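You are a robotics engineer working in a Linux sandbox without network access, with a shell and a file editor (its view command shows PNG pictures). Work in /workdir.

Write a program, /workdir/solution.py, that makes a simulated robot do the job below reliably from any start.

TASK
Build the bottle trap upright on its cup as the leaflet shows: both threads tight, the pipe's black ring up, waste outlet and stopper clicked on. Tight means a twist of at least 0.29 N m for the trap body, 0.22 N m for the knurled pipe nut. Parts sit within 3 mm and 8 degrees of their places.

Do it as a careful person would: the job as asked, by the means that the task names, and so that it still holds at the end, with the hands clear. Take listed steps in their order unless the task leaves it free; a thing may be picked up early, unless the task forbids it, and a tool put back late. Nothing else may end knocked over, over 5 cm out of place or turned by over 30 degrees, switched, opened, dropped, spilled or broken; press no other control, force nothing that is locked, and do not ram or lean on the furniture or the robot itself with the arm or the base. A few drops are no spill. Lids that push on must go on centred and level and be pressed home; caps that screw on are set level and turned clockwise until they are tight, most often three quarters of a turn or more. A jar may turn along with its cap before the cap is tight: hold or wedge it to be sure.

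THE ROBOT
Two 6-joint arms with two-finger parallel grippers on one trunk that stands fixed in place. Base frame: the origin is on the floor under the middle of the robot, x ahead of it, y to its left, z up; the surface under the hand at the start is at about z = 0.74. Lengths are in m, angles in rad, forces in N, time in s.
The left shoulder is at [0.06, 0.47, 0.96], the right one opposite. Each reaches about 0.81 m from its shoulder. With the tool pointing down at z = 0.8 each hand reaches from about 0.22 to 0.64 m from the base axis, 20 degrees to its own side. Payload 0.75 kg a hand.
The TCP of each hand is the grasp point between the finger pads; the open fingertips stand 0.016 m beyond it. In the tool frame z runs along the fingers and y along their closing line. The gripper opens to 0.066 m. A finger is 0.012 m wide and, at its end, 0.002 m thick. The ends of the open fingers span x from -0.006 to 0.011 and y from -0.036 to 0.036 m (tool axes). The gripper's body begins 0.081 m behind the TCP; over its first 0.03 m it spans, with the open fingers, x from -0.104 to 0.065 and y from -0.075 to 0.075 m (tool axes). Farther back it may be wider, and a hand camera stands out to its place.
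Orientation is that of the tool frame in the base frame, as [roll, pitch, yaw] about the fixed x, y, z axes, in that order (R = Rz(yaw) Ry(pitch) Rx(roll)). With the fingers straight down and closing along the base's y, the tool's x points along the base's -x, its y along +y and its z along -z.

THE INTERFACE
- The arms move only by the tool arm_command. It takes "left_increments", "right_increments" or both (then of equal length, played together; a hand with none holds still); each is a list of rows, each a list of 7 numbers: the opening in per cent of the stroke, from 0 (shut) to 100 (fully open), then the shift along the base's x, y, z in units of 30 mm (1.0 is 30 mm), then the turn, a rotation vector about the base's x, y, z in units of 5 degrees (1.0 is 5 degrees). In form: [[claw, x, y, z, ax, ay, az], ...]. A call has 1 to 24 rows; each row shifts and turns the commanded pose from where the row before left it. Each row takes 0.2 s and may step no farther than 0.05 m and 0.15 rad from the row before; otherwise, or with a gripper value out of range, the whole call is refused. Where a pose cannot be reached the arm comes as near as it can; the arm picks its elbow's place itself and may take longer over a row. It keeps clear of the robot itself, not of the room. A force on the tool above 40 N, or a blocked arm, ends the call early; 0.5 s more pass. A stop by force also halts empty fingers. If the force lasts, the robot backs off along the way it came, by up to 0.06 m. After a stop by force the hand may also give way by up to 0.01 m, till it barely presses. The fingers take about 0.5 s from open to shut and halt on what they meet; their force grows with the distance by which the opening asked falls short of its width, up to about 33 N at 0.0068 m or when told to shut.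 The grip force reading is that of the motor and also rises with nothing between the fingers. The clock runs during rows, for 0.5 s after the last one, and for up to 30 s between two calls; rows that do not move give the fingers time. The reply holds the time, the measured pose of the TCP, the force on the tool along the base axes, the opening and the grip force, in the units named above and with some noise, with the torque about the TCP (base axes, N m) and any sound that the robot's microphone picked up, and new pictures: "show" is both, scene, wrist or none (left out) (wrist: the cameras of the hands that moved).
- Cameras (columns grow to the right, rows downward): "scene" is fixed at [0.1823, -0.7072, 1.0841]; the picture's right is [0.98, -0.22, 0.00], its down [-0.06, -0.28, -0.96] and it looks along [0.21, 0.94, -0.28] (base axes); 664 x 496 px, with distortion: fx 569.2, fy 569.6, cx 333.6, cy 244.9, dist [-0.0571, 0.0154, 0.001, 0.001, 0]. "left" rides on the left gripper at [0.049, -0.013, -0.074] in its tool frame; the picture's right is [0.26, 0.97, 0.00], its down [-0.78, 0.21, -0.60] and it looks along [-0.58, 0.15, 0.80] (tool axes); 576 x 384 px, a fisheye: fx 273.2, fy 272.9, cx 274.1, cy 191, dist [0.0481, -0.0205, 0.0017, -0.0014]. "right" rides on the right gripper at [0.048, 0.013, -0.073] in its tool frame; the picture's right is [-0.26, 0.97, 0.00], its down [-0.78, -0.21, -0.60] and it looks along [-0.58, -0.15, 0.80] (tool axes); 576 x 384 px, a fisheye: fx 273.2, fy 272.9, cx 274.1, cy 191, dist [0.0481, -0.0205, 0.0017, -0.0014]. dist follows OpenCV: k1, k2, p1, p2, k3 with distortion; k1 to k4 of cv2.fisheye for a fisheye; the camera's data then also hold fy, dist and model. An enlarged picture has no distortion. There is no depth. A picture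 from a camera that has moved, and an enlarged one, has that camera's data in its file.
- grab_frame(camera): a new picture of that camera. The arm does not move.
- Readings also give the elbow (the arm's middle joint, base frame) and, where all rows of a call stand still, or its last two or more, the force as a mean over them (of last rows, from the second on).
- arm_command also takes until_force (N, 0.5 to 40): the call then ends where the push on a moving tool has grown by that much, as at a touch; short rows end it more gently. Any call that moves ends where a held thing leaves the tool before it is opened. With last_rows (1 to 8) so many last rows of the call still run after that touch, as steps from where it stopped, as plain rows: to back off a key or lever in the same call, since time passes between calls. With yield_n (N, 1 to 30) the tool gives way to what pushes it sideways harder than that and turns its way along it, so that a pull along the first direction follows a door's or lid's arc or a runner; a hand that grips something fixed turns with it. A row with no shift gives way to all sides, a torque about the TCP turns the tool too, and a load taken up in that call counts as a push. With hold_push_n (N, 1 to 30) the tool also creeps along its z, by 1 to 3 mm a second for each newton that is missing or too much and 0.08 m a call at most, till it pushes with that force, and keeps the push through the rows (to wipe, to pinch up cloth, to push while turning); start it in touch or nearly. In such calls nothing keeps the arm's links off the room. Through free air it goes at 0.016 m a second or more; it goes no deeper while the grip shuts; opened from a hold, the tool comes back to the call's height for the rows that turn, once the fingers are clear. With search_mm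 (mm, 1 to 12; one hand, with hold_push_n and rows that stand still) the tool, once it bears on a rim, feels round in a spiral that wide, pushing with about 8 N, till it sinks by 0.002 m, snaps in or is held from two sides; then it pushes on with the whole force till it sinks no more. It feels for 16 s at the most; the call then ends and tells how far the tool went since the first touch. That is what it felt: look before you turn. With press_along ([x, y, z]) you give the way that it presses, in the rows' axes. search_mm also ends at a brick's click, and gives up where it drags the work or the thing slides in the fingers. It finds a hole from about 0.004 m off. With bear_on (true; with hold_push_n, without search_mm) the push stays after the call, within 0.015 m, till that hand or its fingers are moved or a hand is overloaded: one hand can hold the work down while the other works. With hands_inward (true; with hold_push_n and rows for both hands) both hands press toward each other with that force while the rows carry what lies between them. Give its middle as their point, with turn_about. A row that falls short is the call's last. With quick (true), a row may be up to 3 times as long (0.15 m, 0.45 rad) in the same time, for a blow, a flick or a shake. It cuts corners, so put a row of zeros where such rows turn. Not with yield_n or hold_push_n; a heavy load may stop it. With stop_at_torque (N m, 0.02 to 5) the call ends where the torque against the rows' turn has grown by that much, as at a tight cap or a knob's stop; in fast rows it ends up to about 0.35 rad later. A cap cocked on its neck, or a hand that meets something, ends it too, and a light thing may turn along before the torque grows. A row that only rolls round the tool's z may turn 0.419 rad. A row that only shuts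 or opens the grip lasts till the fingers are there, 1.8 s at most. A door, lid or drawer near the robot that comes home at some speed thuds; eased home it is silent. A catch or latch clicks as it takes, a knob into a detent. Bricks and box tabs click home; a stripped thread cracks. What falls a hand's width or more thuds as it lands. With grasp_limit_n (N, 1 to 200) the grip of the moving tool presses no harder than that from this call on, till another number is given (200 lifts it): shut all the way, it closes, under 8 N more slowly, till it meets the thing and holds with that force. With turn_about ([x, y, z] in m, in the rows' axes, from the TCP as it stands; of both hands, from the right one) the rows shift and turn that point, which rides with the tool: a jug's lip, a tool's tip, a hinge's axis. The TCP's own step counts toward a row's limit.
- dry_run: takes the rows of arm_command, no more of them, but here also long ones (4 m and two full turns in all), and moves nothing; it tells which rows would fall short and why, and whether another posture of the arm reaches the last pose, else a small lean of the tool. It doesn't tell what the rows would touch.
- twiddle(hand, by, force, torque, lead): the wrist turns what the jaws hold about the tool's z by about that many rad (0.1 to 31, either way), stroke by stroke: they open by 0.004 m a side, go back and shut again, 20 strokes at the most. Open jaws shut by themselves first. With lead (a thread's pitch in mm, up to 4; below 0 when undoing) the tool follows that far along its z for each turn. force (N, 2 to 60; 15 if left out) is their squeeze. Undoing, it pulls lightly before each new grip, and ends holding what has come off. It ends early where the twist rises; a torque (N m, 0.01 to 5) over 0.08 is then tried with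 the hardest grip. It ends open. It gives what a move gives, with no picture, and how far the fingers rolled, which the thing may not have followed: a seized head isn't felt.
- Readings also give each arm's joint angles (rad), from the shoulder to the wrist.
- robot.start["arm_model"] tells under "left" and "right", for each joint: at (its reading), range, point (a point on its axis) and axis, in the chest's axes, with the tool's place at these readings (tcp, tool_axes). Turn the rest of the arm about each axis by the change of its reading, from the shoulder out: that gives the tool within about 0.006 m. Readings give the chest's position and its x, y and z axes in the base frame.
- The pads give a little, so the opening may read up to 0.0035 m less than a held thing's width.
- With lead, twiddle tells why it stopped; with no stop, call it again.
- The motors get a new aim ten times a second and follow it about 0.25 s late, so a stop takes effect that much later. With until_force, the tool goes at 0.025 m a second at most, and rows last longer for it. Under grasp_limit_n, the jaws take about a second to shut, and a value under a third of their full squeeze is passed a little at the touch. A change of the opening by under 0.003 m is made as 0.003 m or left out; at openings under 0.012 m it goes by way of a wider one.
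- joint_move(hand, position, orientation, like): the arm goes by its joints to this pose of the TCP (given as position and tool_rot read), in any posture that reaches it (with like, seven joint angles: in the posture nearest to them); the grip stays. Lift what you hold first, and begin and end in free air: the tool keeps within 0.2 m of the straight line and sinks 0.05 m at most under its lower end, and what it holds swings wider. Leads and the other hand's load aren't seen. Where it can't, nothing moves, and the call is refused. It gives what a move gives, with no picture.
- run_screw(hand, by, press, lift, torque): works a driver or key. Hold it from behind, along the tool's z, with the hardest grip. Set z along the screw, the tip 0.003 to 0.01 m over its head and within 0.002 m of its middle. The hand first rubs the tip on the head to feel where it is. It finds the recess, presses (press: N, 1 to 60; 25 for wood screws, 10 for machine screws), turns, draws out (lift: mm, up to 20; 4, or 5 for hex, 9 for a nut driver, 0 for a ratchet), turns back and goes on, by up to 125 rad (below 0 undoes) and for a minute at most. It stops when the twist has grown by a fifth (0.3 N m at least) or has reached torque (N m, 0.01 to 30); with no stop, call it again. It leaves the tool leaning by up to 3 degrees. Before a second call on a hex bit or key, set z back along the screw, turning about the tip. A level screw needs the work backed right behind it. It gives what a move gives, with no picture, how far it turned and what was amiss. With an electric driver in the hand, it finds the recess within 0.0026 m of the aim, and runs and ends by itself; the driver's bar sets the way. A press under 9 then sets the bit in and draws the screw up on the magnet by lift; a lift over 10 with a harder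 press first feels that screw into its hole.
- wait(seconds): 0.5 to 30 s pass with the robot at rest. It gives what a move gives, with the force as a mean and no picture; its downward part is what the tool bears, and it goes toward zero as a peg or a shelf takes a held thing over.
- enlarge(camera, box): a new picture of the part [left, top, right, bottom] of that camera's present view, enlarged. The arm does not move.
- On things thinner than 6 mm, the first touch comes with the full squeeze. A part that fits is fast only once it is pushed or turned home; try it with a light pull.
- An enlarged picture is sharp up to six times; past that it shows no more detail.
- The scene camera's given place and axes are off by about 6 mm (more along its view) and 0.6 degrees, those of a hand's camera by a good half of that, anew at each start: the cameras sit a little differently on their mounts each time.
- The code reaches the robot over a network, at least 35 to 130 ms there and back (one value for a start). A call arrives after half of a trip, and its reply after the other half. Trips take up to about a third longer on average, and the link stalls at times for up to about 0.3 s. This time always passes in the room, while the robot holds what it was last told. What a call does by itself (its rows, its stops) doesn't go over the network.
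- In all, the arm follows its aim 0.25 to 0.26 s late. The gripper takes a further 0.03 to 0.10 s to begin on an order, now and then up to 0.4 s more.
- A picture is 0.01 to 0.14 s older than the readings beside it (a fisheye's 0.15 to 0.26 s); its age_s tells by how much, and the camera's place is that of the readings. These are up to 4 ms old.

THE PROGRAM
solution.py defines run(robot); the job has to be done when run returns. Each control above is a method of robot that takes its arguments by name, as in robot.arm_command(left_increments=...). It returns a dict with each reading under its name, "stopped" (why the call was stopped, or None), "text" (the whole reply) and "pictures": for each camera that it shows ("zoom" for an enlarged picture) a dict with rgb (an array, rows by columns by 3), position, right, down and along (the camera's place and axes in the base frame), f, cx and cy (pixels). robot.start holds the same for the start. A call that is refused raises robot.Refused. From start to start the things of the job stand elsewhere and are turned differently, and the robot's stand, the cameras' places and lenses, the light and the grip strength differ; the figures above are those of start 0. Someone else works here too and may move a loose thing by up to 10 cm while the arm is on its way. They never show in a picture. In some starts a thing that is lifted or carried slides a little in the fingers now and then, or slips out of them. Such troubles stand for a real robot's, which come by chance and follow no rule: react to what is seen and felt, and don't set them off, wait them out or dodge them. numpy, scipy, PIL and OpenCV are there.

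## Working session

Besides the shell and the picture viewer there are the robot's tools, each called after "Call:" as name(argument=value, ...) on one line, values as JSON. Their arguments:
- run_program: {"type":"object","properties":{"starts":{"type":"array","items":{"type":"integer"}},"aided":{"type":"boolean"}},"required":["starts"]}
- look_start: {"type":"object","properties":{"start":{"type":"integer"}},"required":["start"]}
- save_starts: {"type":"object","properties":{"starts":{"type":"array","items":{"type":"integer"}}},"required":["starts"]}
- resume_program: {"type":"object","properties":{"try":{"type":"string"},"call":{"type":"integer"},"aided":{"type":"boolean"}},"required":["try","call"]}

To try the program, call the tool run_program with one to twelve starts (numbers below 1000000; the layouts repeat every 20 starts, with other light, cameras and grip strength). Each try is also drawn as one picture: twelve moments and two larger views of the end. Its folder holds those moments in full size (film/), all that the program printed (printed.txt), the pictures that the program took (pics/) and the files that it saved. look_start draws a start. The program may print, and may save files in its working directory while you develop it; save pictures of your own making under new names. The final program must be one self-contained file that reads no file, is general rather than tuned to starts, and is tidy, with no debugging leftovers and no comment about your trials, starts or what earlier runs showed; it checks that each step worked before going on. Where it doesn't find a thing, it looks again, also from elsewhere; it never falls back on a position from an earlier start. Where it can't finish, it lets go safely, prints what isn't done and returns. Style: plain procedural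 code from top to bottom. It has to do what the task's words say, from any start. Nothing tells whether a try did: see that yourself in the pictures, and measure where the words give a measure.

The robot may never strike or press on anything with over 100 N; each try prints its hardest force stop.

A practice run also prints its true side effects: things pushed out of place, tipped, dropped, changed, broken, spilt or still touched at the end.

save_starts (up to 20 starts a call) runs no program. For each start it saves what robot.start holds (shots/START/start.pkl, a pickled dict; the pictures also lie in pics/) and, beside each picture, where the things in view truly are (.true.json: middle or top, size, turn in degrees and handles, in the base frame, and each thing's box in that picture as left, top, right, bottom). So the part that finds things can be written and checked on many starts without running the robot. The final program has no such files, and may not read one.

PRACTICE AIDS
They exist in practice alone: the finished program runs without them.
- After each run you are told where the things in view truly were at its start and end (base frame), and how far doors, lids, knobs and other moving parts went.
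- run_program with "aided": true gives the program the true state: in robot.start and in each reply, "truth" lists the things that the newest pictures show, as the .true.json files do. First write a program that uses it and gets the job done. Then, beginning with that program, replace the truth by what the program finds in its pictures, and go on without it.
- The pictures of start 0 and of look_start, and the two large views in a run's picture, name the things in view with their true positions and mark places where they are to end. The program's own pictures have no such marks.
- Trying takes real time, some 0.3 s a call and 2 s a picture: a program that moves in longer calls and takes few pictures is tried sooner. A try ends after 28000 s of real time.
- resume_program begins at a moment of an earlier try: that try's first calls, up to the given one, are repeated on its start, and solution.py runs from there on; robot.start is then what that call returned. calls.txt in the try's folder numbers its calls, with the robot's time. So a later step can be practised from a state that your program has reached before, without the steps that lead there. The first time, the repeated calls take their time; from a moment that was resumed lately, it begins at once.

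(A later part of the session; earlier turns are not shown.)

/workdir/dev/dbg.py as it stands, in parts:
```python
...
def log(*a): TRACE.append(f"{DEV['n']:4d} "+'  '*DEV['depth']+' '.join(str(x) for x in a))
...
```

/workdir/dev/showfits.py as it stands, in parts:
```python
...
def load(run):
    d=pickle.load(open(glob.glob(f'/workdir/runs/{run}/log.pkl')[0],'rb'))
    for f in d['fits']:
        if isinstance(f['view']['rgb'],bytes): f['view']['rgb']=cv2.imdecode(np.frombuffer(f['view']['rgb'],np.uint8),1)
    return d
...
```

```bash
cd /workdir; sed -n 381,760p dev/p6_job.py
```

```text
                carry(hand, in_room(hand, arm["held"])["base"] + UP * 0.02, 0.01)
            else:
                set_down(hand)
            continue
        if arm["held"]:
            lost = release(hand)
            name = name_of(lost)
            fallen.add(name)
            if name != "cup" and math.hypot(*(lost["base"] - things["cup"]["base"])[:2]) < 0.015:
                things["cup"]["parts"] = {**things["cup"]["parts"], name: FITS_AT[name]["rest"]}
            else:
                missing[name] = lost
        else:
            set_grip(hand, WIDE)
        if pose(hand)[0][2] < TABLE + 0.25:
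            withdraw(hand)
        arm["opening"] = WIDE
    for name, thing in list(missing.items()):
        find_again(GRIPS[name]["hand"], thing)


def shift_trap(gone):
    """Move the cup, with what is screwed on it, to where both hands can work on it."""
    if not arms["left"]["held"]:
        stand_up("cup")
        state["site"] = choose_site(gone)
        if np.linalg.norm(state["site"] - things["cup"]["base"]) < 0.015:
            return True
        park("right")
        take("cup")
    put_down("left", state["site"])
    find_trap("left", height_of(things["cup"]))
    return np.linalg.norm(state["site"] - things["cup"]["base"]) < 0.015


def set_on(name):
    """Centre a held part over the trap by both cameras, lower it on and let it go."""
    hand, at, trap = GRIPS[name]["hand"], FITS_AT[name], things["cup"]
    feet, span, low = dict.fromkeys((hand, other(hand)), trap["base"]), 0.012, False
    state["snapped"] = False
    away = (in_room(hand, arms[hand]["held"])["base"] - trap["base"]) * [1, 1, 0]
    if name == "body" and np.linalg.norm(away) > 0.13:
        carry(hand, trap["base"] + unit(away) * 0.1 + UP * 0.03)
    carry(hand, trap["base"] + UP * (height_of(trap) + 0.02))
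    for _ in range(12):
        if not holds(hand, GRIPS[name]["gap"]):
            raise RuntimeError(f"the {hand} hand has lost the {name}")
        felt = in_room(hand, arms[hand]["held"])["base"] - feet[hand]
        offset, seen = gauge(in_room(hand, arms[hand]["held"]), trap, feet, span, 0.02)
        if offset is None and not low:
            raise RuntimeError(f"the {name} is not seen over the trap")
        if low and at["release"] and offset is not None:
            offset[2] = felt[2]
        elif seen:
            arms[hand]["held"] = in_tool(hand, seen)
        held, miss, span = arms[hand]["held"], math.inf if offset is None else math.hypot(*offset[:2]), 0.005
        feet[hand] = in_room(hand, held)["base"] - (felt if offset is None else offset)
        if at["release"]:
            deep = max(at["release"], at["mouth"] - 0.0055)
            if low and (miss < 0.003 or name == "body") and felt[2] < (deep + at["mouth"]) / 2:
                break
        else:
            deep = at["mouth"] + 0.002 - (TIPS - held["base"]) @ held["axis"]
            if low and miss < 0.0015 and -0.0014 < offset[2] - deep < 0.002:
                break
        low = miss < (0.0015 if at["release"] else 0.002) and offset[2] < at["mouth"] + 0.008 and not (low and at["release"])
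        goal = feet[hand] + UP * (deep if low else at["mouth"] + 0.005)
        if low and at["release"]:
            path = plan(hand, joints(hand), held["base"], held["axis"], feet[hand] + UP * (at["mouth"] + 0.002), speed=0.004)
            follow(hand, path + plan(hand, path[-1], held["base"], held["axis"], goal, speed=0.003), False)
        else:
            carry(hand, goal, 0.004 if low else 0.008)
            settle(hand, held["base"], held["axis"], goal, 0.0011, 0.0012 if low else 0.002, 3)
    else:
        raise RuntimeError(f"the {name} would not go on")
    if at["release"] and deep > at["release"]:
        carry(hand, feet[hand] + UP * at["release"], 0.007, False)
    release(hand)
    trap["parts"] = {**trap["parts"], name: at["rest"]}
    retreat(hand, 0.05)


def trap_without(*names):
    trap = things["cup"]
    return {"parts": {name: height for name, height in trap["parts"].items() if name not in names}, "base": trap["base"], "axis": trap["axis"]}


def inspect(name, eyes, height, span):
    """The offset of a part on the trap from the trap's foot; None if it is not seen near this height."""
    trap = trap_without(name, "washer") if name == "nut" else trap_without(name)
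    return gauge(standing(name, trap["base"] + UP * height), trap, dict.fromkeys(eyes, trap["base"]), span, 0.1)[0]


def find_askew(hand, name):
    """A part that hangs askew on the trap, as a hand's camera sees it; None if it is not there."""
    trap, at = trap_without(name), FITS_AT[name]
    view = look_at(hand, trap["base"] + UP * at["mouth"], 0.055)
    trap = fit(view, trap, (), 0.006, 0.004, 0.012)
    heights = np.arange(at["mouth"], max(at["rest"], at["mouth"] - 0.035), -0.008)
    axes = [unit(UP + lean * heading(angle)) for lean in (0.22, 0.45) for angle in np.arange(16) * math.pi / 8]
    fits = [fit(view, {**standing(name, trap["base"] + UP * height), "axis": axis}, [trap], 0.008, 0.004, 0.15) for height in heights for axis in axes]
    good = [found for found in fits if found["match"] > 0.7 and found["count"] > 120 and colour_fits(view, found, [trap])]
    return max(good, key=lambda found: found["match"], default=None)


def stroke_down(name):
    """Push a ring that has caught on its way down to its seat, with a fingertip on either side."""
    at, (radius, height) = FITS_AT[name], EXTENTS[name]
    arms["left"]["opening"] = 2 * radius - 0.0045
    foot = over_trap(TIP_MIDDLE, at["mouth"] + 0.025, 0.0)
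    move("left", TIP_MIDDLE, upright(0), foot + UP * (at["mouth"] + 0.008), speed=0.008)
    settle("left", TIP_MIDDLE, upright(0), foot + UP * (at["mouth"] + 0.008), 0.0008)
    move("left", TIP_MIDDLE, upright(0), foot + UP * (at["rest"] + height + 0.003), speed=0.003, learn=False)
    set_grip("left", WIDE)
    retreat("left", 0.06)


def seated(name):
    """Whether a part that was let go has come to rest in its place; if not, it is helped down or found again."""
    hand, at = GRIPS[name]["hand"], FITS_AT[name]
    watch(hand, at["mouth"])
    for height in np.linspace(at["rest"], at["mouth"], 2 + int((at["mouth"] - at["rest"]) / 0.022)):
        offset = inspect(name, (hand, other(hand)), height, 0.012)
        if offset is not None:
            break
    if offset is not None and offset[2] < at["rest"] + at["slack"] and math.hypot(*offset[:2]) < 0.005:
        if name in THREADS:
            things["cup"]["parts"][name] = offset[2]
        see(hand, "cup", 0.01, 0.0)
        return True
    foot = things["cup"]["base"]
    seen = find_askew(hand, name) or (None if offset is None else standing(name, foot + offset))
    if seen and not at["release"] and seen["base"][2] - foot[2] < at["mouth"] - 0.002:
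        stroke_down(name)
        return False
    things["cup"] = trap_without(name)
    fallen.add(name)
    if seen:
        things[name] = seen
    else:
        find_again(hand, standing(name, foot))
    return False


def add(name):
    """Put a part on the trap."""
    hand = GRIPS[name]["hand"]
    if name in things:
        take(name)
    find_trap(other(hand), FITS_AT[name]["mouth"])
    if arms[hand]["held"]:
        set_on(name)
    return seated(name)


def over_trap(point, height, roll):
    """Bring the left fingertips over the trap's axis at this height; gives the foot of that axis as their camera sees it."""
    trap = things["cup"]
    travel("left", point, upright(0), trap["base"] + UP * height, roll)
    level = min(height, height_of(trap)) - 0.01
    found = fit(look_at("left", trap["base"] + UP * level, 0.05), trap, (), 0.007, 0.004, 0.02)
    if found["match"] < 0.42:
        raise RuntimeError("the trap is not seen under the hand")
    return np.r_[(found["base"] + found["axis"] * level)[:2], found["base"][2]]


def grip_top(name, roll):
    """Take the body by its neck, or the nut, from above; gives the joint angles at which the left hand is upright there."""
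    foot = things["cup"]["parts"][name]
    goal = over_trap(TIPS, foot + EXTENTS[name][1] + 0.008, roll) + UP * (foot + THREADS[name]["height"])
    move("left", TIPS, upright(0), goal, speed=0.008)
    settle("left", TIPS, upright(0), goal, 0.001)
    set_grip("left", 0.0)
    if not holds("left", THREADS[name]["gap"]):
        raise RuntimeError(f"the {name} is not between the fingers")
    return solve("left", joints("left"), TIPS, upright(0), pose("left", None, TIPS)[0])


def leave_top():
    things["cup"] = {"parts": things["cup"]["parts"], "base": np.r_[pose("left", None, TIPS)[0][:2], TABLE], "axis": UP}
    set_grip("left", WIDE)
    retreat("left", 0.02)


def twist(name, angle, force):
    """Turn a part clockwise while pressing the trap on the table, whose friction keeps the cup still until the thread is snug."""
    command = pushing("left", grip_top(name, -STROKE / 2), force)
    count = int(angle / 0.13) + 1
    play("left", [rolled("left", command, angle * np.clip(step / count, 0, 1)) for step in range(-1, count + 4)])
    leave_top()


def thread_left(name):
    """How far a part has still to sink on its thread."""
    parts = things["cup"]["parts"]
    watch("right", FITS_AT[name]["home"])
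    offset = inspect(name, ("right",), parts[name], 0.007)
    if offset is None:
        raise RuntimeError(f"the {name} is not seen on the trap")
    parts[name] = offset[2]
    return offset[2] - FITS_AT[name]["home"]


def run_down(name):
    """Turn a part until it sinks no farther on its thread."""
    left = thread_left(name)
    for _ in range(9):
        twist(name, STROKE, 14 if name == "body" else 12)
        before, left = left, thread_left(name)
        if left < 0.0018 and before - left < 0.5 * PITCH * STROKE / (2 * math.pi):
            return
    raise RuntimeError(f"the {name} does not run down its thread")


def aim_spout():
    """Spin the snug trap until its spout, seen from above, points away from the hand that is to hold the cup."""
    for _ in range(4):
        trap = things["cup"]
        travel("left", TCP, upright(0), trap["base"] + UP * 0.27)
        view = look("left", trap, 0.0)
        spout, away = find_spout(view, fit(view, trap, (), 0.008, 0.004, 0.012)), outward("right", trap["base"])
        angle = (math.atan2(np.cross(away, spout)[2], away @ spout) - 0.3) % (2 * math.pi)
        if angle < 1.0 or angle > 2 * math.pi - 0.9:
            return
        twist("nut" if "nut" in trap["parts"] else "body", angle, 7)
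    raise RuntimeError("the spout could not be turned away")


def make_room():
    """Move the parts aside that stand where the hand is to hold the cup."""
    if arms["right"]["held"]:
        put_down("right", arms["right"]["origin"])
    for name in in_holders_way(things["cup"]["base"], 0.003):
        take(name)
        put_down(GRIPS[name]["hand"], free_spots(name, GRIPS[name]["hand"])[0])
        attempts.clear()


def hold_cup():
    axis = upright(HOLD_TILT)
    for back in (0.13, 0.055):
        goal = things["cup"]["base"] + UP * HOLD_HEIGHT
        travel("right", HOLD_POINT, axis, goal - leaning("right", goal, HOLD_TILT)[:, 2] * back)
        if see("right", "cup", 0.01, 0.004) is None:
            raise RuntimeError("the trap is not seen")
    goal = things["cup"]["base"] + UP * HOLD_HEIGHT
    move("right", HOLD_POINT, axis, goal, speed=0.01)
    settle("right", HOLD_POINT, axis, goal, 0.0015, 0.002)
    set_grip("right", 0.0)
    if not holds("right", 2 * PROFILES["cup"][2, 0]):
        raise RuntimeError("the cup is not between the fingers")


def free_roll(name):
    """The roll of the left wrist from which it can turn a little way without meeting the hand that holds the cup."""
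    goal = things["cup"]["base"] + UP * (things["cup"]["parts"][name] + THREADS[name]["height"])
    rolls = np.arange(-2.9, 2.95, 0.1)
    q = solve("left", np.r_[joints("left")[:5], 0], TIPS, upright(0), goal)
    gaps = path_clearance("left", [rolled("left", np.r_[q[:5], -arms["left"]["offset"][5]], roll) for roll in rolls])[:, 1]
    return rolls[np.argmax([gaps[k:k + 7].min() for k in range(len(rolls) - 7)])]


def tighten(name):
    """Hold the cup and twist a snug part home; gives the greatest twist that the wrist read."""
    goal = THREADS[name]["twist"] + 0.12
    hold_cup()
    roll, peak = free_roll(name), 0.0
    for _ in range(3):
        command, angle, torque = pushing("left", grip_top(name, roll), 4), 0.0, 0.0
        while angle < 0.6 and torque < goal:
            angle += np.clip((goal + 0.03 - torque) / 4, 0.012, 0.07)
            play("left", [rolled("left", command, angle)] * 4)
            torque = abs(reading("left", "moment")[2])
            peak = max(peak, torque)
        play("left", [command_for("left", joints("left"))] * 2)
        leave_top()
        if peak >= goal:
            break
    retreat("left", 0.08)
    set_grip("right", WIDE)
    retreat("right", 0.09)
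    return peak


def screw(name):
    """Screw the body or the nut tight."""
    make_room()
    find_trap("right", FITS_AT[name]["home"])
    run_down(name)
    aim_spout()
    if tighten(name) < THREADS[name]["twist"] + 0.06:
        return False
    things["cup"]["parts"][name] = FITS_AT[name]["home"]
    return True


def press(name):
    """Press a part straight down with the left fingertips until it clicks."""
    point, at = TIP_MIDDLE, FITS_AT[name]
    top = at["rest"] + EXTENTS[name][1]
    if not state["snapped"]:
        find_trap("right", at["mouth"])
        arms["left"]["opening"] = CLICKS[name]
        goal = over_trap(point, top + 0.025, 0.0) + UP * top
        move("left", point, upright(0), goal + UP * 0.004, speed=0.01)
        settle("left", point, upright(0), goal + UP * 0.004, 0.001, 0.002)
        move("left", point, upright(0), goal, speed=0.004, learn=False)
        q = solve("left", joints("left"), point, upright(0), np.r_[goal[:2], pose("left", None, point)[0][2]])
        for force in range(4, 49, 4):
            play("left", [pushing("left", q, force)] * 4)
            if state["snapped"]:
                break
        retreat("left", 0.04)
    if state["snapped"]:
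        things["cup"]["parts"][name] = at["home"]
    return state["snapped"]


def achieve(action, *arguments):
    """Try a step until it is seen to have worked, getting the hands clear after a mishap."""
    mishap = None
    for _ in range(8):
        try:
            if mishap:
                recover()
            mishap = None
            if action(*arguments):
                return
        except RuntimeError as trouble:
            mishap = trouble
    raise LookupError(mishap or "it did not work")


def clear_hands():
    """Put back what a hand still holds, and take both hands away."""
    for hand in HANDS:
        try:
            if arms[hand]["held"]:
                put_down(hand, arms[hand]["origin"])
            elif reading(hand, "grasp_force") > 5:
                set_grip(hand, WIDE)
                retreat(hand, 0.06)
            park(hand)
        except RuntimeError as trouble:
            print(f"Not clear: {trouble}.")


def run(robot):
    set_up(robot)
    steps = [
        ("find the parts", survey), ("stand the cup between the arms", shift_trap, ()), ("put on the seal", add, "seal"),
        ("put on the body", add, "body"), ("screw the body tight", screw, "body"), ("bring the trap into reach", shift_trap, ("pipe", "nut")),
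        ("put in the pipe", add, "pipe"), ("put on the washer", add, "washer"), ("put on the nut", add, "nut"), ("screw the nut tight", screw, "nut"),
        ("put on the outlet", add, "outlet"), ("click the outlet home", press, "outlet"), ("put in the sieve", add, "sieve"),
        ("put on the stopper", add, "stopper"), ("click the stopper home", press, "stopper"),
    ]
    while steps:
        try:
            achieve(*steps[0][1:])
        except (LookupError, robot.Refused) as trouble:
            print(f"Stopped because {trouble}. Not done: {', '.join(step[0] for step in steps)}.")
            break
        steps.pop(0)
    else:
        print("The bottle trap is built.")
    clear_hands()
```

```bash
cd /workdir; cat dev/dbg.py; cat dev/ed.py dev/mk.sh dev/tr.sh dev/summ.py; ls runs | tail -30; df -h /workdir | tail -1
```

```text
import pickle,copy,base64,time,traceback
np.set_printoptions(precision=1, suppress=True, linewidth=220)
TRUE={'cup':'trap cup','seal':'cup seal','washer':'pipe washer','body':'trap body','pipe':'inlet pipe','nut':'knurled pipe nut','outlet':'waste outlet','sieve':'hair sieve','stopper':'mushroom stopper'}
LOG=[]; FITS=[]; MOVES=[]; TRACE=[]; DEV={'n':0,'truth':{},'t0':time.time(),'depth':0}; _call=call; _fit=fit; _follow=follow
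def log(*a): TRACE.append(f"{DEV['n']:4d} "+'  '*DEV['depth']+' '.join(str(x) for x in a))
def call(name, **kw):
    r=_call(name, **kw); DEV['n']+=1
    LOG.append(dict(n=DEV['n'],name=name,kw=kw,r={k:v for k,v in r.items() if k not in('pictures','text')},cmd={h:arms[h].get('command') for h in arms}))
    if r.get('truth'): DEV['truth'].update({t['name']:{**t,'n':DEV['n']} for t in r['truth']})
    if r['stopped']: log('STOP',r['stopped'])
    extra=[l for l in r['text'].split('\n') if l and not l.startswith(('left_','right_','t:','chest','left joints','right joints','stops so far')) and name not in('enlarge','grab_frame')]
    if extra: log('TEXT',extra)
    return r
def true_base(n):
    t=DEV['truth'].get(TRUE[n])
    if t is None: return np.zeros(3)
    y=np.radians(t['yaw']); return np.array([*t['centre'][:2],t['foot_top_z'][0]])-heading(y)*0.0135*(n=='body')
def truth_of(n):
    t=DEV['truth'].get(TRUE[n]); return '' if t is None else f"[{n} {true_base(n)*1e3} yaw {t['yaw']} tilt {t['tilt']} @{t['n']}]"
def slim(t): return {k:v for k,v in t.items() if k!='seen'}
def fit(view,thing,others=(),*a,**kw):
    if a[-1:]==(0.15,): return _fit(view,thing,others,*a,**kw)
    t=_fit(view,thing,others,*a,**kw); v={k:w for k,w in view.items() if k not in('smooth','rgb')}
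    v['rgb']=FITS[-1]['view']['rgb'] if FITS and FITS[-1]['n']==DEV['n'] else cv2.imencode('.jpg',view['rgb'],[1,93])[1].tobytes()
    FITS.append(dict(n=DEV['n'],view=v,guess=slim(thing),thing=slim(t),others=[slim(o) for o in others],a=a,kw=kw)); n=list(t['parts'])
    log(f"fit {n[0]}{'+'+n[-1] if len(n)>1 else ''} base {t['base']*1e3} moved {(t['base']-thing['base'])*1e3} axis {np.degrees(t['axis'][:2]) if t['axis'][2]>0.95 else 'T%.0f/%.0f'%(np.degrees(np.arccos(np.clip(t['axis'][2],-1,1))),np.degrees(np.arctan2(t['axis'][1],t['axis'][0])))} m {t['match']:.2f}"+('' if t.get('spout') is None else f" sp {np.degrees(np.arctan2(t['spout'][1],t['spout'][0])):.0f}/{DEV['truth'].get('trap body',{}).get('yaw')}"),truth_of(n[0]))
    return t
def follow(hand,path,learn=True):
    b=joints(hand); lag=arms[hand]['lag'].copy(); c0=arms[hand]['command'].copy(); _follow(hand,path,learn); err=pose(hand)[0]-pose(hand,path[-1])[0]
    MOVES.append(dict(n=DEV['n'],hand=hand,begin=b,path=np.array(path),now=joints(hand),lag=lag,cmd0=c0,cmd=arms[hand]['command'].copy(),learn=learn,held=arms[hand].get('held') is not None,err=err))
    log(f"{hand} -> {pose(hand)[0]*1e3} rows {len(path)} err {err*1e3} q {np.degrees(joints(hand)).round()} F {reading(hand,'force')}")
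def rep(h,tag=''):
    p,R,_=pose(h); log(f"{tag} {h} tcp={p*1e3} lag={((joints(h)-arms[h]['command'])*1e3).round(0)} F={reading(h,'force')} M={reading(h,'moment')} gap={reading(h,'finger_gap')} grip={reading(h,'grasp_force')}")
def brief(x):
    if isinstance(x,np.ndarray): return str(x*1e3) if x.size<=3 else 'array'
    if isinstance(x,dict): return '{'+'+'.join(x['parts'])+'}' if 'parts' in x else '{}'
    if isinstance(x,(tuple,list)): return '('+', '.join(brief(y) for y in x)+')'
    return f'{x:.4f}' if isinstance(x,float) else str(x)
def checkpoint(name):
    log('CHECKPOINT',name,DEV['n'])
    pickle.dump(dict(dev={**DEV,'depth':0},state={k:v for k,v in state.items() if k not in('robot','reading')},reading={k:v for k,v in state['reading'].items() if k!='pictures'},arms=arms,sightings=sightings,things=things,fallen=fallen),open(f"ck_{DEV['n']:04d}_{name}.pkl",'wb'))
def traced(name,after=None,ck=False):
    if name not in globals(): return
    f=globals()[name]
    def g(*a,**k):
        if ck and DEV['depth']==0: checkpoint(name+'_'+'_'.join(x for x in a if isinstance(x,str)))
        log(f"> {name}{brief(a)} t={state.get('reading',{}).get('t')} real={time.time()-DEV['t0']:.0f}"); DEV['depth']+=1
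        try: r=f(*a,**k)
        except Exception as e: log('EXC',repr(e), traceback.format_exc() if type(e) not in (RuntimeError,LookupError) else ''); raise
        finally: DEV['depth']-=1
        if r is not None: log(f'< {name}',brief(r))
        if after: after(*a)
        return r
    globals()[name]=g
def show_things(*a):
    for n,t in things.items(): log(f"   {n} {t['base']*1e3} err {(t['base']-true_base(n))*1e3}")
    for h in HANDS: log('   offsets',h,np.degrees(arms[h]['offset']),arms[h]['shift']*1e3)
def save():
    open('trace.txt','w').write('\n'.join(TRACE)+'\n')
    pickle.dump(dict(log=LOG,moves=MOVES,fits=FITS,arms=arms,sightings=sightings,things=things,trays=state.get('trays')),open('log.pkl','wb'))
def restore(robot):
    d=pickle.loads(base64.b64decode(RESUME)); state.update(d['state'],robot=robot,reading=d['reading']); arms.update(d['arms']); sightings[:]=d['sightings']; things.update(d['things']); fallen.update(d.get('fallen',())); DEV.update(d['dev'],t0=time.time())
traced('survey',show_things,True)
for name in ('shift_trap','add','screw','press'): traced(name,None,True)
traced('park')
for name in ('find_again','search','choose_site','take','set_on','gauge','seated','tighten','grip_top','hold_cup','watch','inspect','best_tilt','recover','calibrate_mount','find_trap','approach','put_down','twist','thread_left','run_down','aim_spout','free_roll','clear_hands','make_room','best_pinch','pinch','setting_pose','set_down','swing','find_askew','stroke_down','is_handy','withdraw'): traced(name)
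_play=play
def play(h,cs):
    _play(h,cs)
    if len(cs)==4 and np.allclose(cs[0],cs[3]): rep(h,'step')
_set_grip=set_grip
def set_grip(h,o):
    _set_grip(h,o); rep(h,f'grip {o}')
_run=globals().get('run')
def run(robot):
    try: (main if 'main' in globals() else _run)(robot)
    except Exception as e: log(traceback.format_exc()); print('CRASH',repr(e)[:100])
    finally: save(); print('real',round(time.time()-DEV['t0']))
def sub(f,a,b,n=1):
    f='/workdir/dev/'+{'1':'p1_geo','2':'p2_shapes','3':'p3_vis','4':'p4_mot','5':'p5_see','6':'p6_job','d':'dbg'}.get(str(f),str(f))+'.py'
    s=open(f).read(); assert s.count(a)>=1,(f,a); assert n==0 or s.count(a)==n,(f,a,s.count(a)); open(f,'w').write(s.replace(a,b))
def redef(f,name,new):
    import re
    f='/workdir/dev/'+{'1':'p1_geo','2':'p2_shapes','3':'p3_vis','4':'p4_mot','5':'p5_see','6':'p6_job','d':'dbg'}.get(str(f),str(f))+'.py'
    s=open(f).read(); a=s.index(f'\ndef {name}(')+1; m=re.search(r'\n\n\n(?=\S)',s[a:]); b=a+m.start()+1 if m else len(s)
    open(f,'w').write(s[:a]+new.strip('\n')+'\n'+s[b:] if new.strip() else s[:a].rstrip('\n')+'\n'+s[b:])
#!/bin/bash
# mk.sh [-r checkpoint.pkl] extra files...   (p1..p6 always first)
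cd /workdir; R=""; if [ "$1" = "-r" ]; then R=$2; shift; shift; fi
cat dev/p1_geo.py dev/p2_shapes.py dev/p3_vis.py dev/p4_mot.py dev/p5_see.py dev/p6_job.py "$@" > solution.py
if [ -n "$R" ]; then echo "RESUME='$(base64 -w0 $R)'" >> solution.py; python3 -c "import pickle;print('resume at call',pickle.load(open('$R','rb'))['dev']['n'])"; fi
python3 -m py_compile solution.py
#!/bin/bash
# tr.sh RUN from to [minmatch digit] : compact trace
awk -v a=$2 -v b=$3 '$1>=a && $1<=b' /workdir/runs/$1/trace.txt | grep -v '> is_handy\|> swing\|> park\|> watch\|> best_\|> gauge\|> setting_pose\|< search\|> inspect\|< inspect\|CHECKP' | sed 's/  */ /g; s/ t=[0-9.]* real=[0-9]*//; s/\[ /[/g; s/\. / /g; s/\.\]/]/g; s/ @[0-9]*//' | cut -c1-${W:-170} | awk -v m=${4:-0} '/ fit /{ match($0,/ m [0-9.]+/); if (substr($0,RSTART+3,4)+0>=m) print; next} {print}'
import sys,glob,re
for run in sorted(glob.glob(f'/workdir/runs/{sys.argv[1]}'),key=lambda s:(s.split('/')[-1][:3],int(s.split('start')[-1]))):
    try: L=open(run+'/trace.txt').read().split('\n')
    except FileNotFoundError: print(run,'no trace'); continue
    ev=[]; last=None; g=0; name=None
    for l in L:
        n=l[:4].strip(); b=l[5:].strip()
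        if b.startswith('> set_on'): name=b[9:].split(')')[0]; g=0
        if b.startswith('< gauge') and name: g+=1
        if name and (b.startswith('> seated') or b.startswith('EXC')):
            if g>5: ev.append(f'{name}x{g}')
            name=None
        if b.startswith('EXC') and (n,b[:60])!=last: ev.append(f'{n}:{b[4:].replace("RuntimeError","").replace("LookupError","L")[:70]}'); last=(n,b[:60])
        if b.startswith('< tighten'): ev.append('T'+b[10:14])
        if b.startswith('< seated False'): ev.append(f'{n}:UNSEATED')
        if b.startswith('< approach False'): ev.append(f'{n}:reapproach')
        if b.startswith('> find_again'): ev.append(f'{n}:find{b[12:].split("{")[0]}')
        if b.startswith('TEXT') and 'heard' in b and 'snap' not in b: ev.append(f'{n}:{b[5:40]}')
        if b.startswith('STOP') : ev.append(f'{n}:STOP{b[19:70]}')
    print(run.split('/')[-1],' '.join(ev)[:int(sys.argv[2]) if len(sys.argv)>2 else 700])
032_start6
032_start8
033_start0
033_start1
033_start2
033_start3
033_start5
033_start8
034_start20
034_start21
034_start22
034_start23
034_start24
034_start26
034_start27
034_start28
034_start29
034_start31
034_start32
034_start34
035_start34
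036_start34
037_start0
037_start1
037_start11
037_start2
037_start3
037_start4
037_start6
037_start7
/dev/vda        252G  5.3G   76G   7% /
```

```bash
cd /workdir; dev/tr.sh 037_start6 300 345 0.5 | head -90; cat dev/e24.py
```

```text
 300 right -> [237.4 76.3 1016.3] rows 6 err [-1.6 -1.7 -3.7] q [72 32 53 -0 74 0] F [-2.9, -8.0, -2.3]
 301 > search(right, {}, sieve, {}, [291.7 239.6])
 303 fit sieve base [313.8 261.1 773.3] moved [-3.9 -7.5 10.9] axis T124/86 m 0.50 [sieve [333 284 745] yaw 165.0 tilt 0]
 303 fit sieve base [312.8 260.4 773.8] moved [-4.3 -8.4 11.4] axis T121/78 m 0.52 [sieve [333 284 745] yaw 165.0 tilt 0]
 303 fit sieve base [322.2 284.6 745 ] moved [-1.5 -2.9 2 ] axis [0 0.2] m 0.84 [sieve [333 284 745] yaw 165.0 tilt 0]
 303 FOUND sieve [322.2 284.7 745 ] [0 0 1] [sieve [333 284 745] yaw 165.0 tilt 0]
 303 < is_handy False
 303 > pinch(sieve)
 303 < best_pinch (left, {}, array, array)
 304 right -> [300.8 -237.4 1021.9] rows 18 err [0.8 2.6 1.9] q [44 -12 111 -0 68 -1] F [2.9, 2.1, 0.6]
 305 left -> [330.9 290.7 841.6] rows 17 err [-1.1 0.3 -1.7] q [29 11 122 10 48 56] F [0.4, 0.7, 2.3]
 306 fit sieve base [323.8 286.9 743.7] moved [1.6 2.2 -1.2] axis [-0.2 0.6] m 0.86 [sieve [333 284 745] yaw 165.0 tilt 0]
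 307 left -> [330.4 289.8 796.7] rows 10 err [0.2 -0.9 -0.5] q [29 17 124 12 39 55] F [1.0, -0.7, 2.7]
 308 fit sieve base [323.6 286.6 744.6] moved [-0.2 -0.5 0.9] axis [-0 0.6] m 0.87 [sieve [333 284 745] yaw 165.0 tilt 0]
 309 left -> [327.5 289.4 763.6] rows 8 err [0.2 0.5 0.4] q [29 22 125 13 33 54] F [0.7, -0.9, 1.1]
 310 grip 0.0 left tcp=[327.2 289.6 763.4] lag=[-2 10 11 3 -2 -6] F=[-0.9, 1.2, 1.2] M=[-0.01, -0.13, -0.03] gap=0.0316 grip=28.1
 311 fit sieve base [322.6 286.9 745.2] moved [-0.9 0.2 0.6] axis [-0 0.4] m 0.83 [sieve [333 284 745] yaw 164.0 tilt 0]
 312 left -> [327.7 288.8 791.9] rows 8 err [0.4 -0 -1.3] q [30 18 124 11 38 57] F [-1.8, 0.4, -3.5]
 313 fit sieve base [323.1 286.4 773.8] moved [0 0 0] axis [-0.1 -0.5] m 0.86 [sieve [333 283 773] yaw 164.0 tilt 1]
 313 < pinch left
 313 > set_down(left)
 313 < setting_pose ([300 135 740], array, array)
 314 left -> [299.3 138.8 784.2] rows 20 err [-0.2 -1.5 1 ] q [51 26 110 9 36 145] F [-2.0, 2.4, 2.4]
 315 fit sieve base [299.8 133.5 765.9] moved [-0 0.1 -0.1] axis [-0.3 0.2] m 0.84 [sieve [310 131 766] yaw -130.0 tilt 0]
 316 left -> [299.1 141.2 762.5] rows 5 err [-0.5 1 -0.7] q [51 30 110 10 34 144] F [0.1, -1.5, 2.3]
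 317 left -> [300.5 139.8 758.3] rows 3 err [0.9 -0.4 1 ] q [51 30 110 10 33 144] F [-1.6, 3.2, 4.0]
 318 grip 0.0484 left tcp=[301.2 140 758.5] lag=[1 14 10 -6 -5 4] F=[-1.0, 2.1, -0.4] M=[-0.15, -0.09, 0.05] gap=0.0484 grip=0.1
 319 left -> [300.9 144.1 829.8] rows 15 err [1.7 -1.3 1.7] q [51 20 110 8 43 145] F [1.6, -2.5, -2.4]
 319 > find_again(left, {sieve})
 322 left -> [206.1 269.2 1022 ] rows 31 err [-0.1 1.9 2 ] q [52 -33 129 5 63 0] F [1.5, -1.7, 0.6]
 323 > search(left, {}, sieve, {}, [301.7 134.9])
 324 fit sieve base [297.5 140.7 747.3] moved [7.3 -7.8 -15.1] axis T118/-47 m 0.55 [sieve [311 132 740] yaw -130.0 tilt 0]
 324 fit sieve base [298.7 140.2 744.6] moved [6.5 -9.6 -17.7] axis T115/-55 m 0.60 [sieve [311 132 740] yaw -130.0 tilt 0]
 324 fit sieve base [297.8 140.8 747.2] moved [7.7 -7.5 -15.1] axis T119/-50 m 0.57 [sieve [311 132 740] yaw -130.0 tilt 0]
 324 fit sieve base [300.4 137.7 740.2] moved [0.7 -1.1 -2.8] axis [0.3 -0.2] m 0.83 [sieve [311 132 740] yaw -130.0 tilt 0]
 324 < is_handy False
 324 > pinch(sieve)
 324 < best_pinch (left, {}, array, array)
 326 left -> [300.6 135.2 834.7] rows 31 err [-1.6 0.4 -4 ] q [53 23 103 5 51 -6] F [-2.7, 2.2, 1.0]
 327 fit sieve base [301.1 135.1 740.4] moved [0.6 -2.6 0.2] axis [0.1 0.1] m 0.90 [sieve [311 132 740] yaw -130.0 tilt 0]
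 328 left -> [303.4 132.2 793.4] rows 8 err [0.5 0 -0.5] q [53 28 104 5 45 -6] F [0.7, -0.7, 1.2]
 329 fit sieve base [301.1 135.1 740.3] moved [-0.1 -0 -0 ] axis [0.3 0.1] m 0.86 [sieve [311 132 740] yaw -130.0 tilt 0]
 330 left -> [303.3 132.2 758.9] rows 7 err [0.4 -0 0.1] q [53 33 104 5 41 -6] F [0.4, -0.6, 2.3]
 331 grip 0.0 left tcp=[303.4 132.3 759.1] lag=[1 13 6 -6 1 5] F=[-0.4, 0.3, 0.4] M=[-0.08, -0.05, 0.02] gap=0.0316 grip=28.4
 332 fit sieve base [301.6 135.5 740.5] moved [0.5 0.4 0.1] axis [-0 -0.1] m 0.82 [sieve [312 132 740] yaw -130.0 tilt 0]
 333 left -> [302.1 133.9 785.2] rows 7 err [-0.8 1.7 -3.6] q [53 29 104 5 45 -6] F [1.1, -1.4, -3.5]
 334 fit sieve base [300.3 137.1 766.4] moved [0.1 -0 -0.2] axis [0.1 -0.3] m 0.82 [sieve [310 134 766] yaw -130.0 tilt 0]
 334 < pinch left
 334 > set_down(left)
 334 < setting_pose ([405 75 740], array, array)
 336 left -> [416.3 64.6 814.2] rows 29 err [7.9 -9.1 30.4] q [47 45 68 5 62 29] F [-3.8, 4.0, 31.3]
 337 fit sieve base [414 64.8 796.8] moved [0.5 -0.3 1.5] axis [-5.5 6.4] m 0.56 [sieve [421 64 794] yaw -91.0 tilt 11]
 338 STOP stopped in row 10 (left hand): the force on the tool passed its limit at 40 N (the readings are from after the stop); the commanded pose is now the measured one
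 338 TEXT ['stopped in row 10 (left hand): the force on the tool passed its limit at 40 N (the readings are from after the stop); the commanded pose is now the measured o
 338 EXC RuntimeError('the left arm was stopped: stopped in row 10 (left hand): the force on the tool passed its limit at 40 N (the readings are from after the stop); the
 338 EXC RuntimeError('the left arm was stopped: stopped in row 10 (left hand): the force on the tool passed its limit at 40 N (the readings are from after the stop); the
 338 > recover()
 338 > set_down(left)
 338 < setting_pose ([300 135 740], array, array)
 340 left -> [298.9 143.2 781.9] rows 33 err [-1.4 3.8 -0 ] q [51 28 108 9 41 145] F [0.5, -0.2, 1.5]
 341 fit sieve base [299 140 765] moved [0.3 0.4 0.2] axis [-1.5 -5.1] m 0.83 [sieve [309 135 763] yaw 31.0 tilt 5]
 342 left -> [301.3 145.1 763.1] rows 7 err [1 5.4 1.5] q [49 30 110 14 36 140] F [0.4, -0.6, 3.4]
 343 left -> [302.5 144.9 756.8] rows 4 err [2.1 5.2 1.3] q [49 31 110 15 34 138] F [-1.0, 0.8, 9.0]
 344 grip 0.0484 left tcp=[304.4 150.7 757.1] lag=[10 4 -23 -65 48 70] F=[1.4, -1.7, -1.0] M=[-0.05, 0.0, 0.08] gap=0.0484 grip=0.1
 345 left -> [305.5 149.4 826.6] rows 14 err [1.9 1.7 0.7] q [48 21 109 13 45 140] F [1.5, -0.6, -4.1]
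 345 > find_again(left, {sieve})

def drop(name,rng):
    hand=GRIPS[name]['hand']
    achieve(lambda: (name in things and take(name)) or True)
    held=arms[hand]['held']; want=np.radians(rng.choice([0,50,90,130,130] if name in PINCHES else [0,40])); home=state['homes'][name]
    for k in range(200):
        s=rng.random(); c=home*(1-s)+np.array([0.36,0.14,0.74])*s+rng.normal(0,0.03,3)*[1,1,0]
        tool=pitched(turn(UP*rng.uniform(-3.1,3.1))@outward(hand,c),rng.uniform(-1.6,1.9))
        if abs(np.arccos(np.clip(tool[2]@held['axis'],-1,1))-want)>0.2+k*0.003: continue
        pts=hand_points(hand)@tool.T; at=c-middle_of(placed(held,TCP,tool))*[1,1,0]; at[2]=TABLE+max(0.035-pts[:,2].min(),0.1)
        q=posture(hand,TCP,at,tool)
        if q is not None and c[0]>0.3 and clearance(at+pts,things.values())>0.03 and clearance(c[None]+UP*0.02,things.values())>0.05: break
    log('DROP',name,np.degrees(want),at*1e3); park(other(hand)); swing(hand,q)
    lost=release(hand); fallen.add(name); missing[name]=lost; arms[hand]['opening']=WIDE
    call('wait',seconds=2); checkpoint('dropped_'+name)
def regain(name):
    if missing: recover()
    log('FOUND',name,things[name]['base']*1e3,things[name]['axis'],truth_of(name))
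    stand_up(name); log('STANDS',name,truth_of(name)); return True
traced('drop'); traced('regain')
def main(robot):
    set_up(robot); achieve(survey); achieve(shift_trap,())
    rng=np.random.default_rng(int(abs(robot.start['left_position'][0]*1e4+robot.start['right_position'][1]*1e7)))
    for name in rng.permutation(['body','pipe','nut','outlet','sieve','stopper'])[:4]:
        name=str(name)
        try: drop(name,rng); achieve(regain,name)
        except LookupError as e:
            log('FAILED',name,e); print('failed',name); missing.clear()
            for h in HANDS:
                if arms[h]['held']: release(h)
    clear_hands()
```

```bash
cd /workdir; cat > dev/x19.py <<'E'
import pickle,glob,numpy as np
E=[]
for run in sorted(glob.glob('runs/03[024]_start*')):
    try: d=pickle.load(open(run+'/log.pkl','rb'))
    except Exception as e: continue
    for m in d['moves']:
        if m['learn']: E.append((np.linalg.norm(m['err'])*1e3,run,m['n'],m['hand'],m['held'],np.round(m['err']*1e3,1)))
E.sort(key=lambda e:-e[0])
e=np.array([x[0] for x in E]); print(len(e),np.percentile(e,[50,90,99,99.9]))
for x in E[:25]: print(x)
E
python3 dev/x19.py
```

```text
5359 [1.5955483  3.16413558 5.45964706 9.35112761]
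(np.float64(39.588241344956536), 'runs/034_start26', 293, 'right', False, array([-15., -21.,  30.]))
(np.float64(37.135925873322066), 'runs/032_start11', 179, 'left', True, array([  7.4, -25.9,  25.6]))
(np.float64(34.27056266190926), 'runs/034_start26', 294, 'right', False, array([ -8.5, -21.8,  25.1]))
(np.float64(11.98024296586978), 'runs/034_start26', 302, 'right', False, array([ 4.6, 10.8,  2.1]))
(np.float64(11.738546285418353), 'runs/034_start26', 301, 'right', False, array([ 5.5, 10. ,  2.6]))
(np.float64(9.42384302663395), 'runs/030_start2', 497, 'left', False, array([ 3.1, -0.1, -8.9]))
(np.float64(9.220727346039507), 'runs/034_start28', 256, 'right', False, array([-1.8, -2. , -8.8]))
(np.float64(8.83823352439857), 'runs/030_start6', 114, 'left', False, array([ 2.8, -0.8,  8.4]))
(np.float64(7.701563800229935), 'runs/030_start10', 40, 'right', False, array([-1.2,  0.7, -7.6]))
(np.float64(7.461534620505933), 'runs/034_start31', 584, 'right', True, array([ 4.7,  5.3, -2.5]))
(np.float64(7.331863268550474), 'runs/032_start15', 456, 'left', False, array([-0.2,  0.2, -7.3]))
(np.float64(7.321049023508774), 'runs/034_start28', 322, 'right', False, array([0.9, 1.7, 7.1]))
(np.float64(7.267259093735206), 'runs/030_start2', 342, 'left', False, array([-0.7, -1.4, -7.1]))
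(np.float64(7.139779666540702), 'runs/032_start6', 445, 'right', False, array([1.4, 2.4, 6.6]))
(np.float64(6.903647659741576), 'runs/030_start4', 434, 'left', False, array([ 0.8, -0.5, -6.8]))
(np.float64(6.862979429558277), 'runs/034_start31', 586, 'right', True, array([3.4, 5.1, 3. ]))
(np.float64(6.737114088791444), 'runs/030_start1', 569, 'left', False, array([-0.6, -2.3, -6.3]))
(np.float64(6.680263505612656), 'runs/030_start0', 561, 'right', False, array([1.7, 2.5, 6. ]))
(np.float64(6.614523357957469), 'runs/034_start22', 115, 'left', False, array([ 4.6,  2.7, -3.9]))
(np.float64(6.42945734717242), 'runs/030_start4', 479, 'left', False, array([ 2.5, -2.7,  5.3]))
(np.float64(6.406960604656564), 'runs/032_start15', 217, 'right', False, array([-1.6,  3.1,  5.4]))
(np.float64(6.389453085898927), 'runs/032_start15', 247, 'right', True, array([ 1.6, -3.4, -5.2]))
(np.float64(6.340075190952941), 'runs/030_start9', 467, 'left', False, array([ 0.3,  1.1, -6.2]))
(np.float64(6.291576082789601), 'runs/034_start31', 506, 'left', False, array([-0.5, -0.1, -6.3]))
(np.float64(6.172516662149136), 'runs/030_start0', 44, 'left', False, array([ 2.2,  0.2, -5.8]))
```

```bash
cd /workdir; grep -n "fit cup" runs/037_start6/trace.txt | sed 's/  */ /g' | cut -c1-170 | tail -8; python3 - <<'E'
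import pickle,numpy as np
np.set_printoptions(precision=1,suppress=True,linewidth=200)
d=pickle.load(open('/workdir/runs/037_start6/log.pkl','rb'))
for k,t in d['things'].items(): print(k,t['base']*1e3,t['axis'])
last={}
for c in d['log']:
    for t in c['r'].get('truth') or []:
        p=np.round(np.array(t['centre'])*1e3)
        if t['name'] not in last or np.linalg.norm(last[t['name']]-p)>15:
            if 250<c['n']<380 or t['name'] not in last or 'cup' in t['name']: print(c['n'],t['name'],p,t['tilt'])
            last[t['name']]=p
print(d['trays'])
E
```

```text
50: 34 fit cup base [370.4 126.7 738.5] moved [-0.1 0.6 -0.2] axis [0.1 0.1] m 0.84 [cup [371. 116. 740.] yaw -103.0 tilt 0 @34]
51: 35 fit cup base [361.1 118.1 738.2] moved [-9.4 -8.7 -0.6] axis [0. 0.1] m 0.84 [cup [371. 116. 740.] yaw -103.0 tilt 0 @35]
77: 38 fit cup base [362.9 120.1 738.4] moved [ 0.5 1.6 -0.3] axis [0.2 0.2] m 0.79 [cup [371. 116. 740.] yaw -103.0 tilt 0 @38]
79: 40 fit cup base [361.2 119.1 739.4] moved [-0.2 -0.7 -0.3] axis [0.1 0.2] m 0.77 [cup [371. 116. 740.] yaw -103.0 tilt 0 @40]
83: 43 fit cup base [361.3 118.3 739.8] moved [ 0.1 -1.1 0.1] axis [0.1 0.2] m 0.81 [cup [371. 115. 740.] yaw -103.0 tilt 0 @43]
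85: 45 fit cup base [360. 119.9 761.2] moved [-0. 0. 0.] axis [ 0.2 -0.2] m 0.81 [cup [369. 116. 761.] yaw -103.0 tilt 0 @45]
88: 47 fit cup base [319.3 74.6 764.8] moved [ 0. 0. -0.] axis [-0. -0.2] m 0.81 [cup [329. 71. 765.] yaw -110.0 tilt 0 @47]
96: 54 fit cup base [323.7 74.4 739.5] moved [ 1. 0.9 -0.5] axis [-0.1 -0.2] m 0.85 [cup [332. 70. 740.] yaw -110.0 tilt 0 @54]
washer [334.9 349.3 753.1] [0. 0. 1.]
seal [283.2 270.7 753.2] [0. 0. 1.]
body [443.3 331.8 746.1] [0. 0. 1.]
outlet [ 404.3 -205.   743.5] [0. 0. 1.]
cup [323.4  74.2 739.6] [0. 0. 1.]
pipe [ 450.3 -298.2  738.4] [0. 0. 1.]
nut [300.5  21.7 736.4] [0. 0. 1.]
stopper [ 313.6 -210.9  738.5] [0. 0. 1.]
sieve [299.1 136.9 737.9] [0. 0. 1.]
1 trap cup [371. 116. 770.] 0
1 cup seal [292. 266. 755.] 0
1 inlet pipe [ 448. -119.  795.] 0
1 pipe washer [344. 345. 756.] 0
1 hair sieve [ 363. -126.  762.] 0
1 trap body [453. 314. 783.] 0
1 knurled pipe nut [ 279. -134.  755.] 0
1 waste outlet [ 410. -208.  765.] 0
1 mushroom stopper [ 316. -216.  755.] 0
1 brown waste tray [ 362. -167.  745.] 0
1 brown trap tray [378. 305. 746.] 0
1 bottle trap leaflet [676. 147. 873.] 0
44 trap cup [369. 116. 791.] 0
46 trap cup [329.  71. 795.] 0
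48 trap cup [332.  70. 775.] 0
261 mushroom stopper [ 305. -196.  800.] 90
263 mushroom stopper [ 318. -204.  834.] 121
264 mushroom stopper [ 323. -209.  801.] 180
265 mushroom stopper [ 323. -210.  785.] 180
267 mushroom stopper [ 321. -210.  764.] 180
283 hair sieve [ 366. -126.  786.] 0
285 hair sieve [444.  58. 861.] 79
286 hair sieve [365. 145. 874.] 122
287 hair sieve [333. 284. 762.] 0
312 hair sieve [333. 283. 791.] 1
314 hair sieve [310. 131. 783.] 0
316 hair sieve [310. 133. 761.] 0
326 trap cup [427.  42. 770.] 0
333 hair sieve [310. 134. 783.] 0
335 hair sieve [413.  73. 837.] 0
336 hair sieve [421.  64. 814.] 11
338 trap cup [439.  27. 770.] 0
339 hair sieve [319. 126. 842.] 5
340 hair sieve [309. 135. 782.] 5
342 hair sieve [311. 138. 763.] 2
360 hair sieve [312. 135. 787.] 0
364 hair sieve [308. 134. 760.] 0
[(array([0.4, 0.3, 0.8]), array([[-1.,  0.,  0.],
       [-0., -1.,  0.]])), (array([ 0.4, -0.2,  0.8]), array([[ 1. ,  0.1,  0. ],
       [-0.1,  1. ,  0. ]]))]
```

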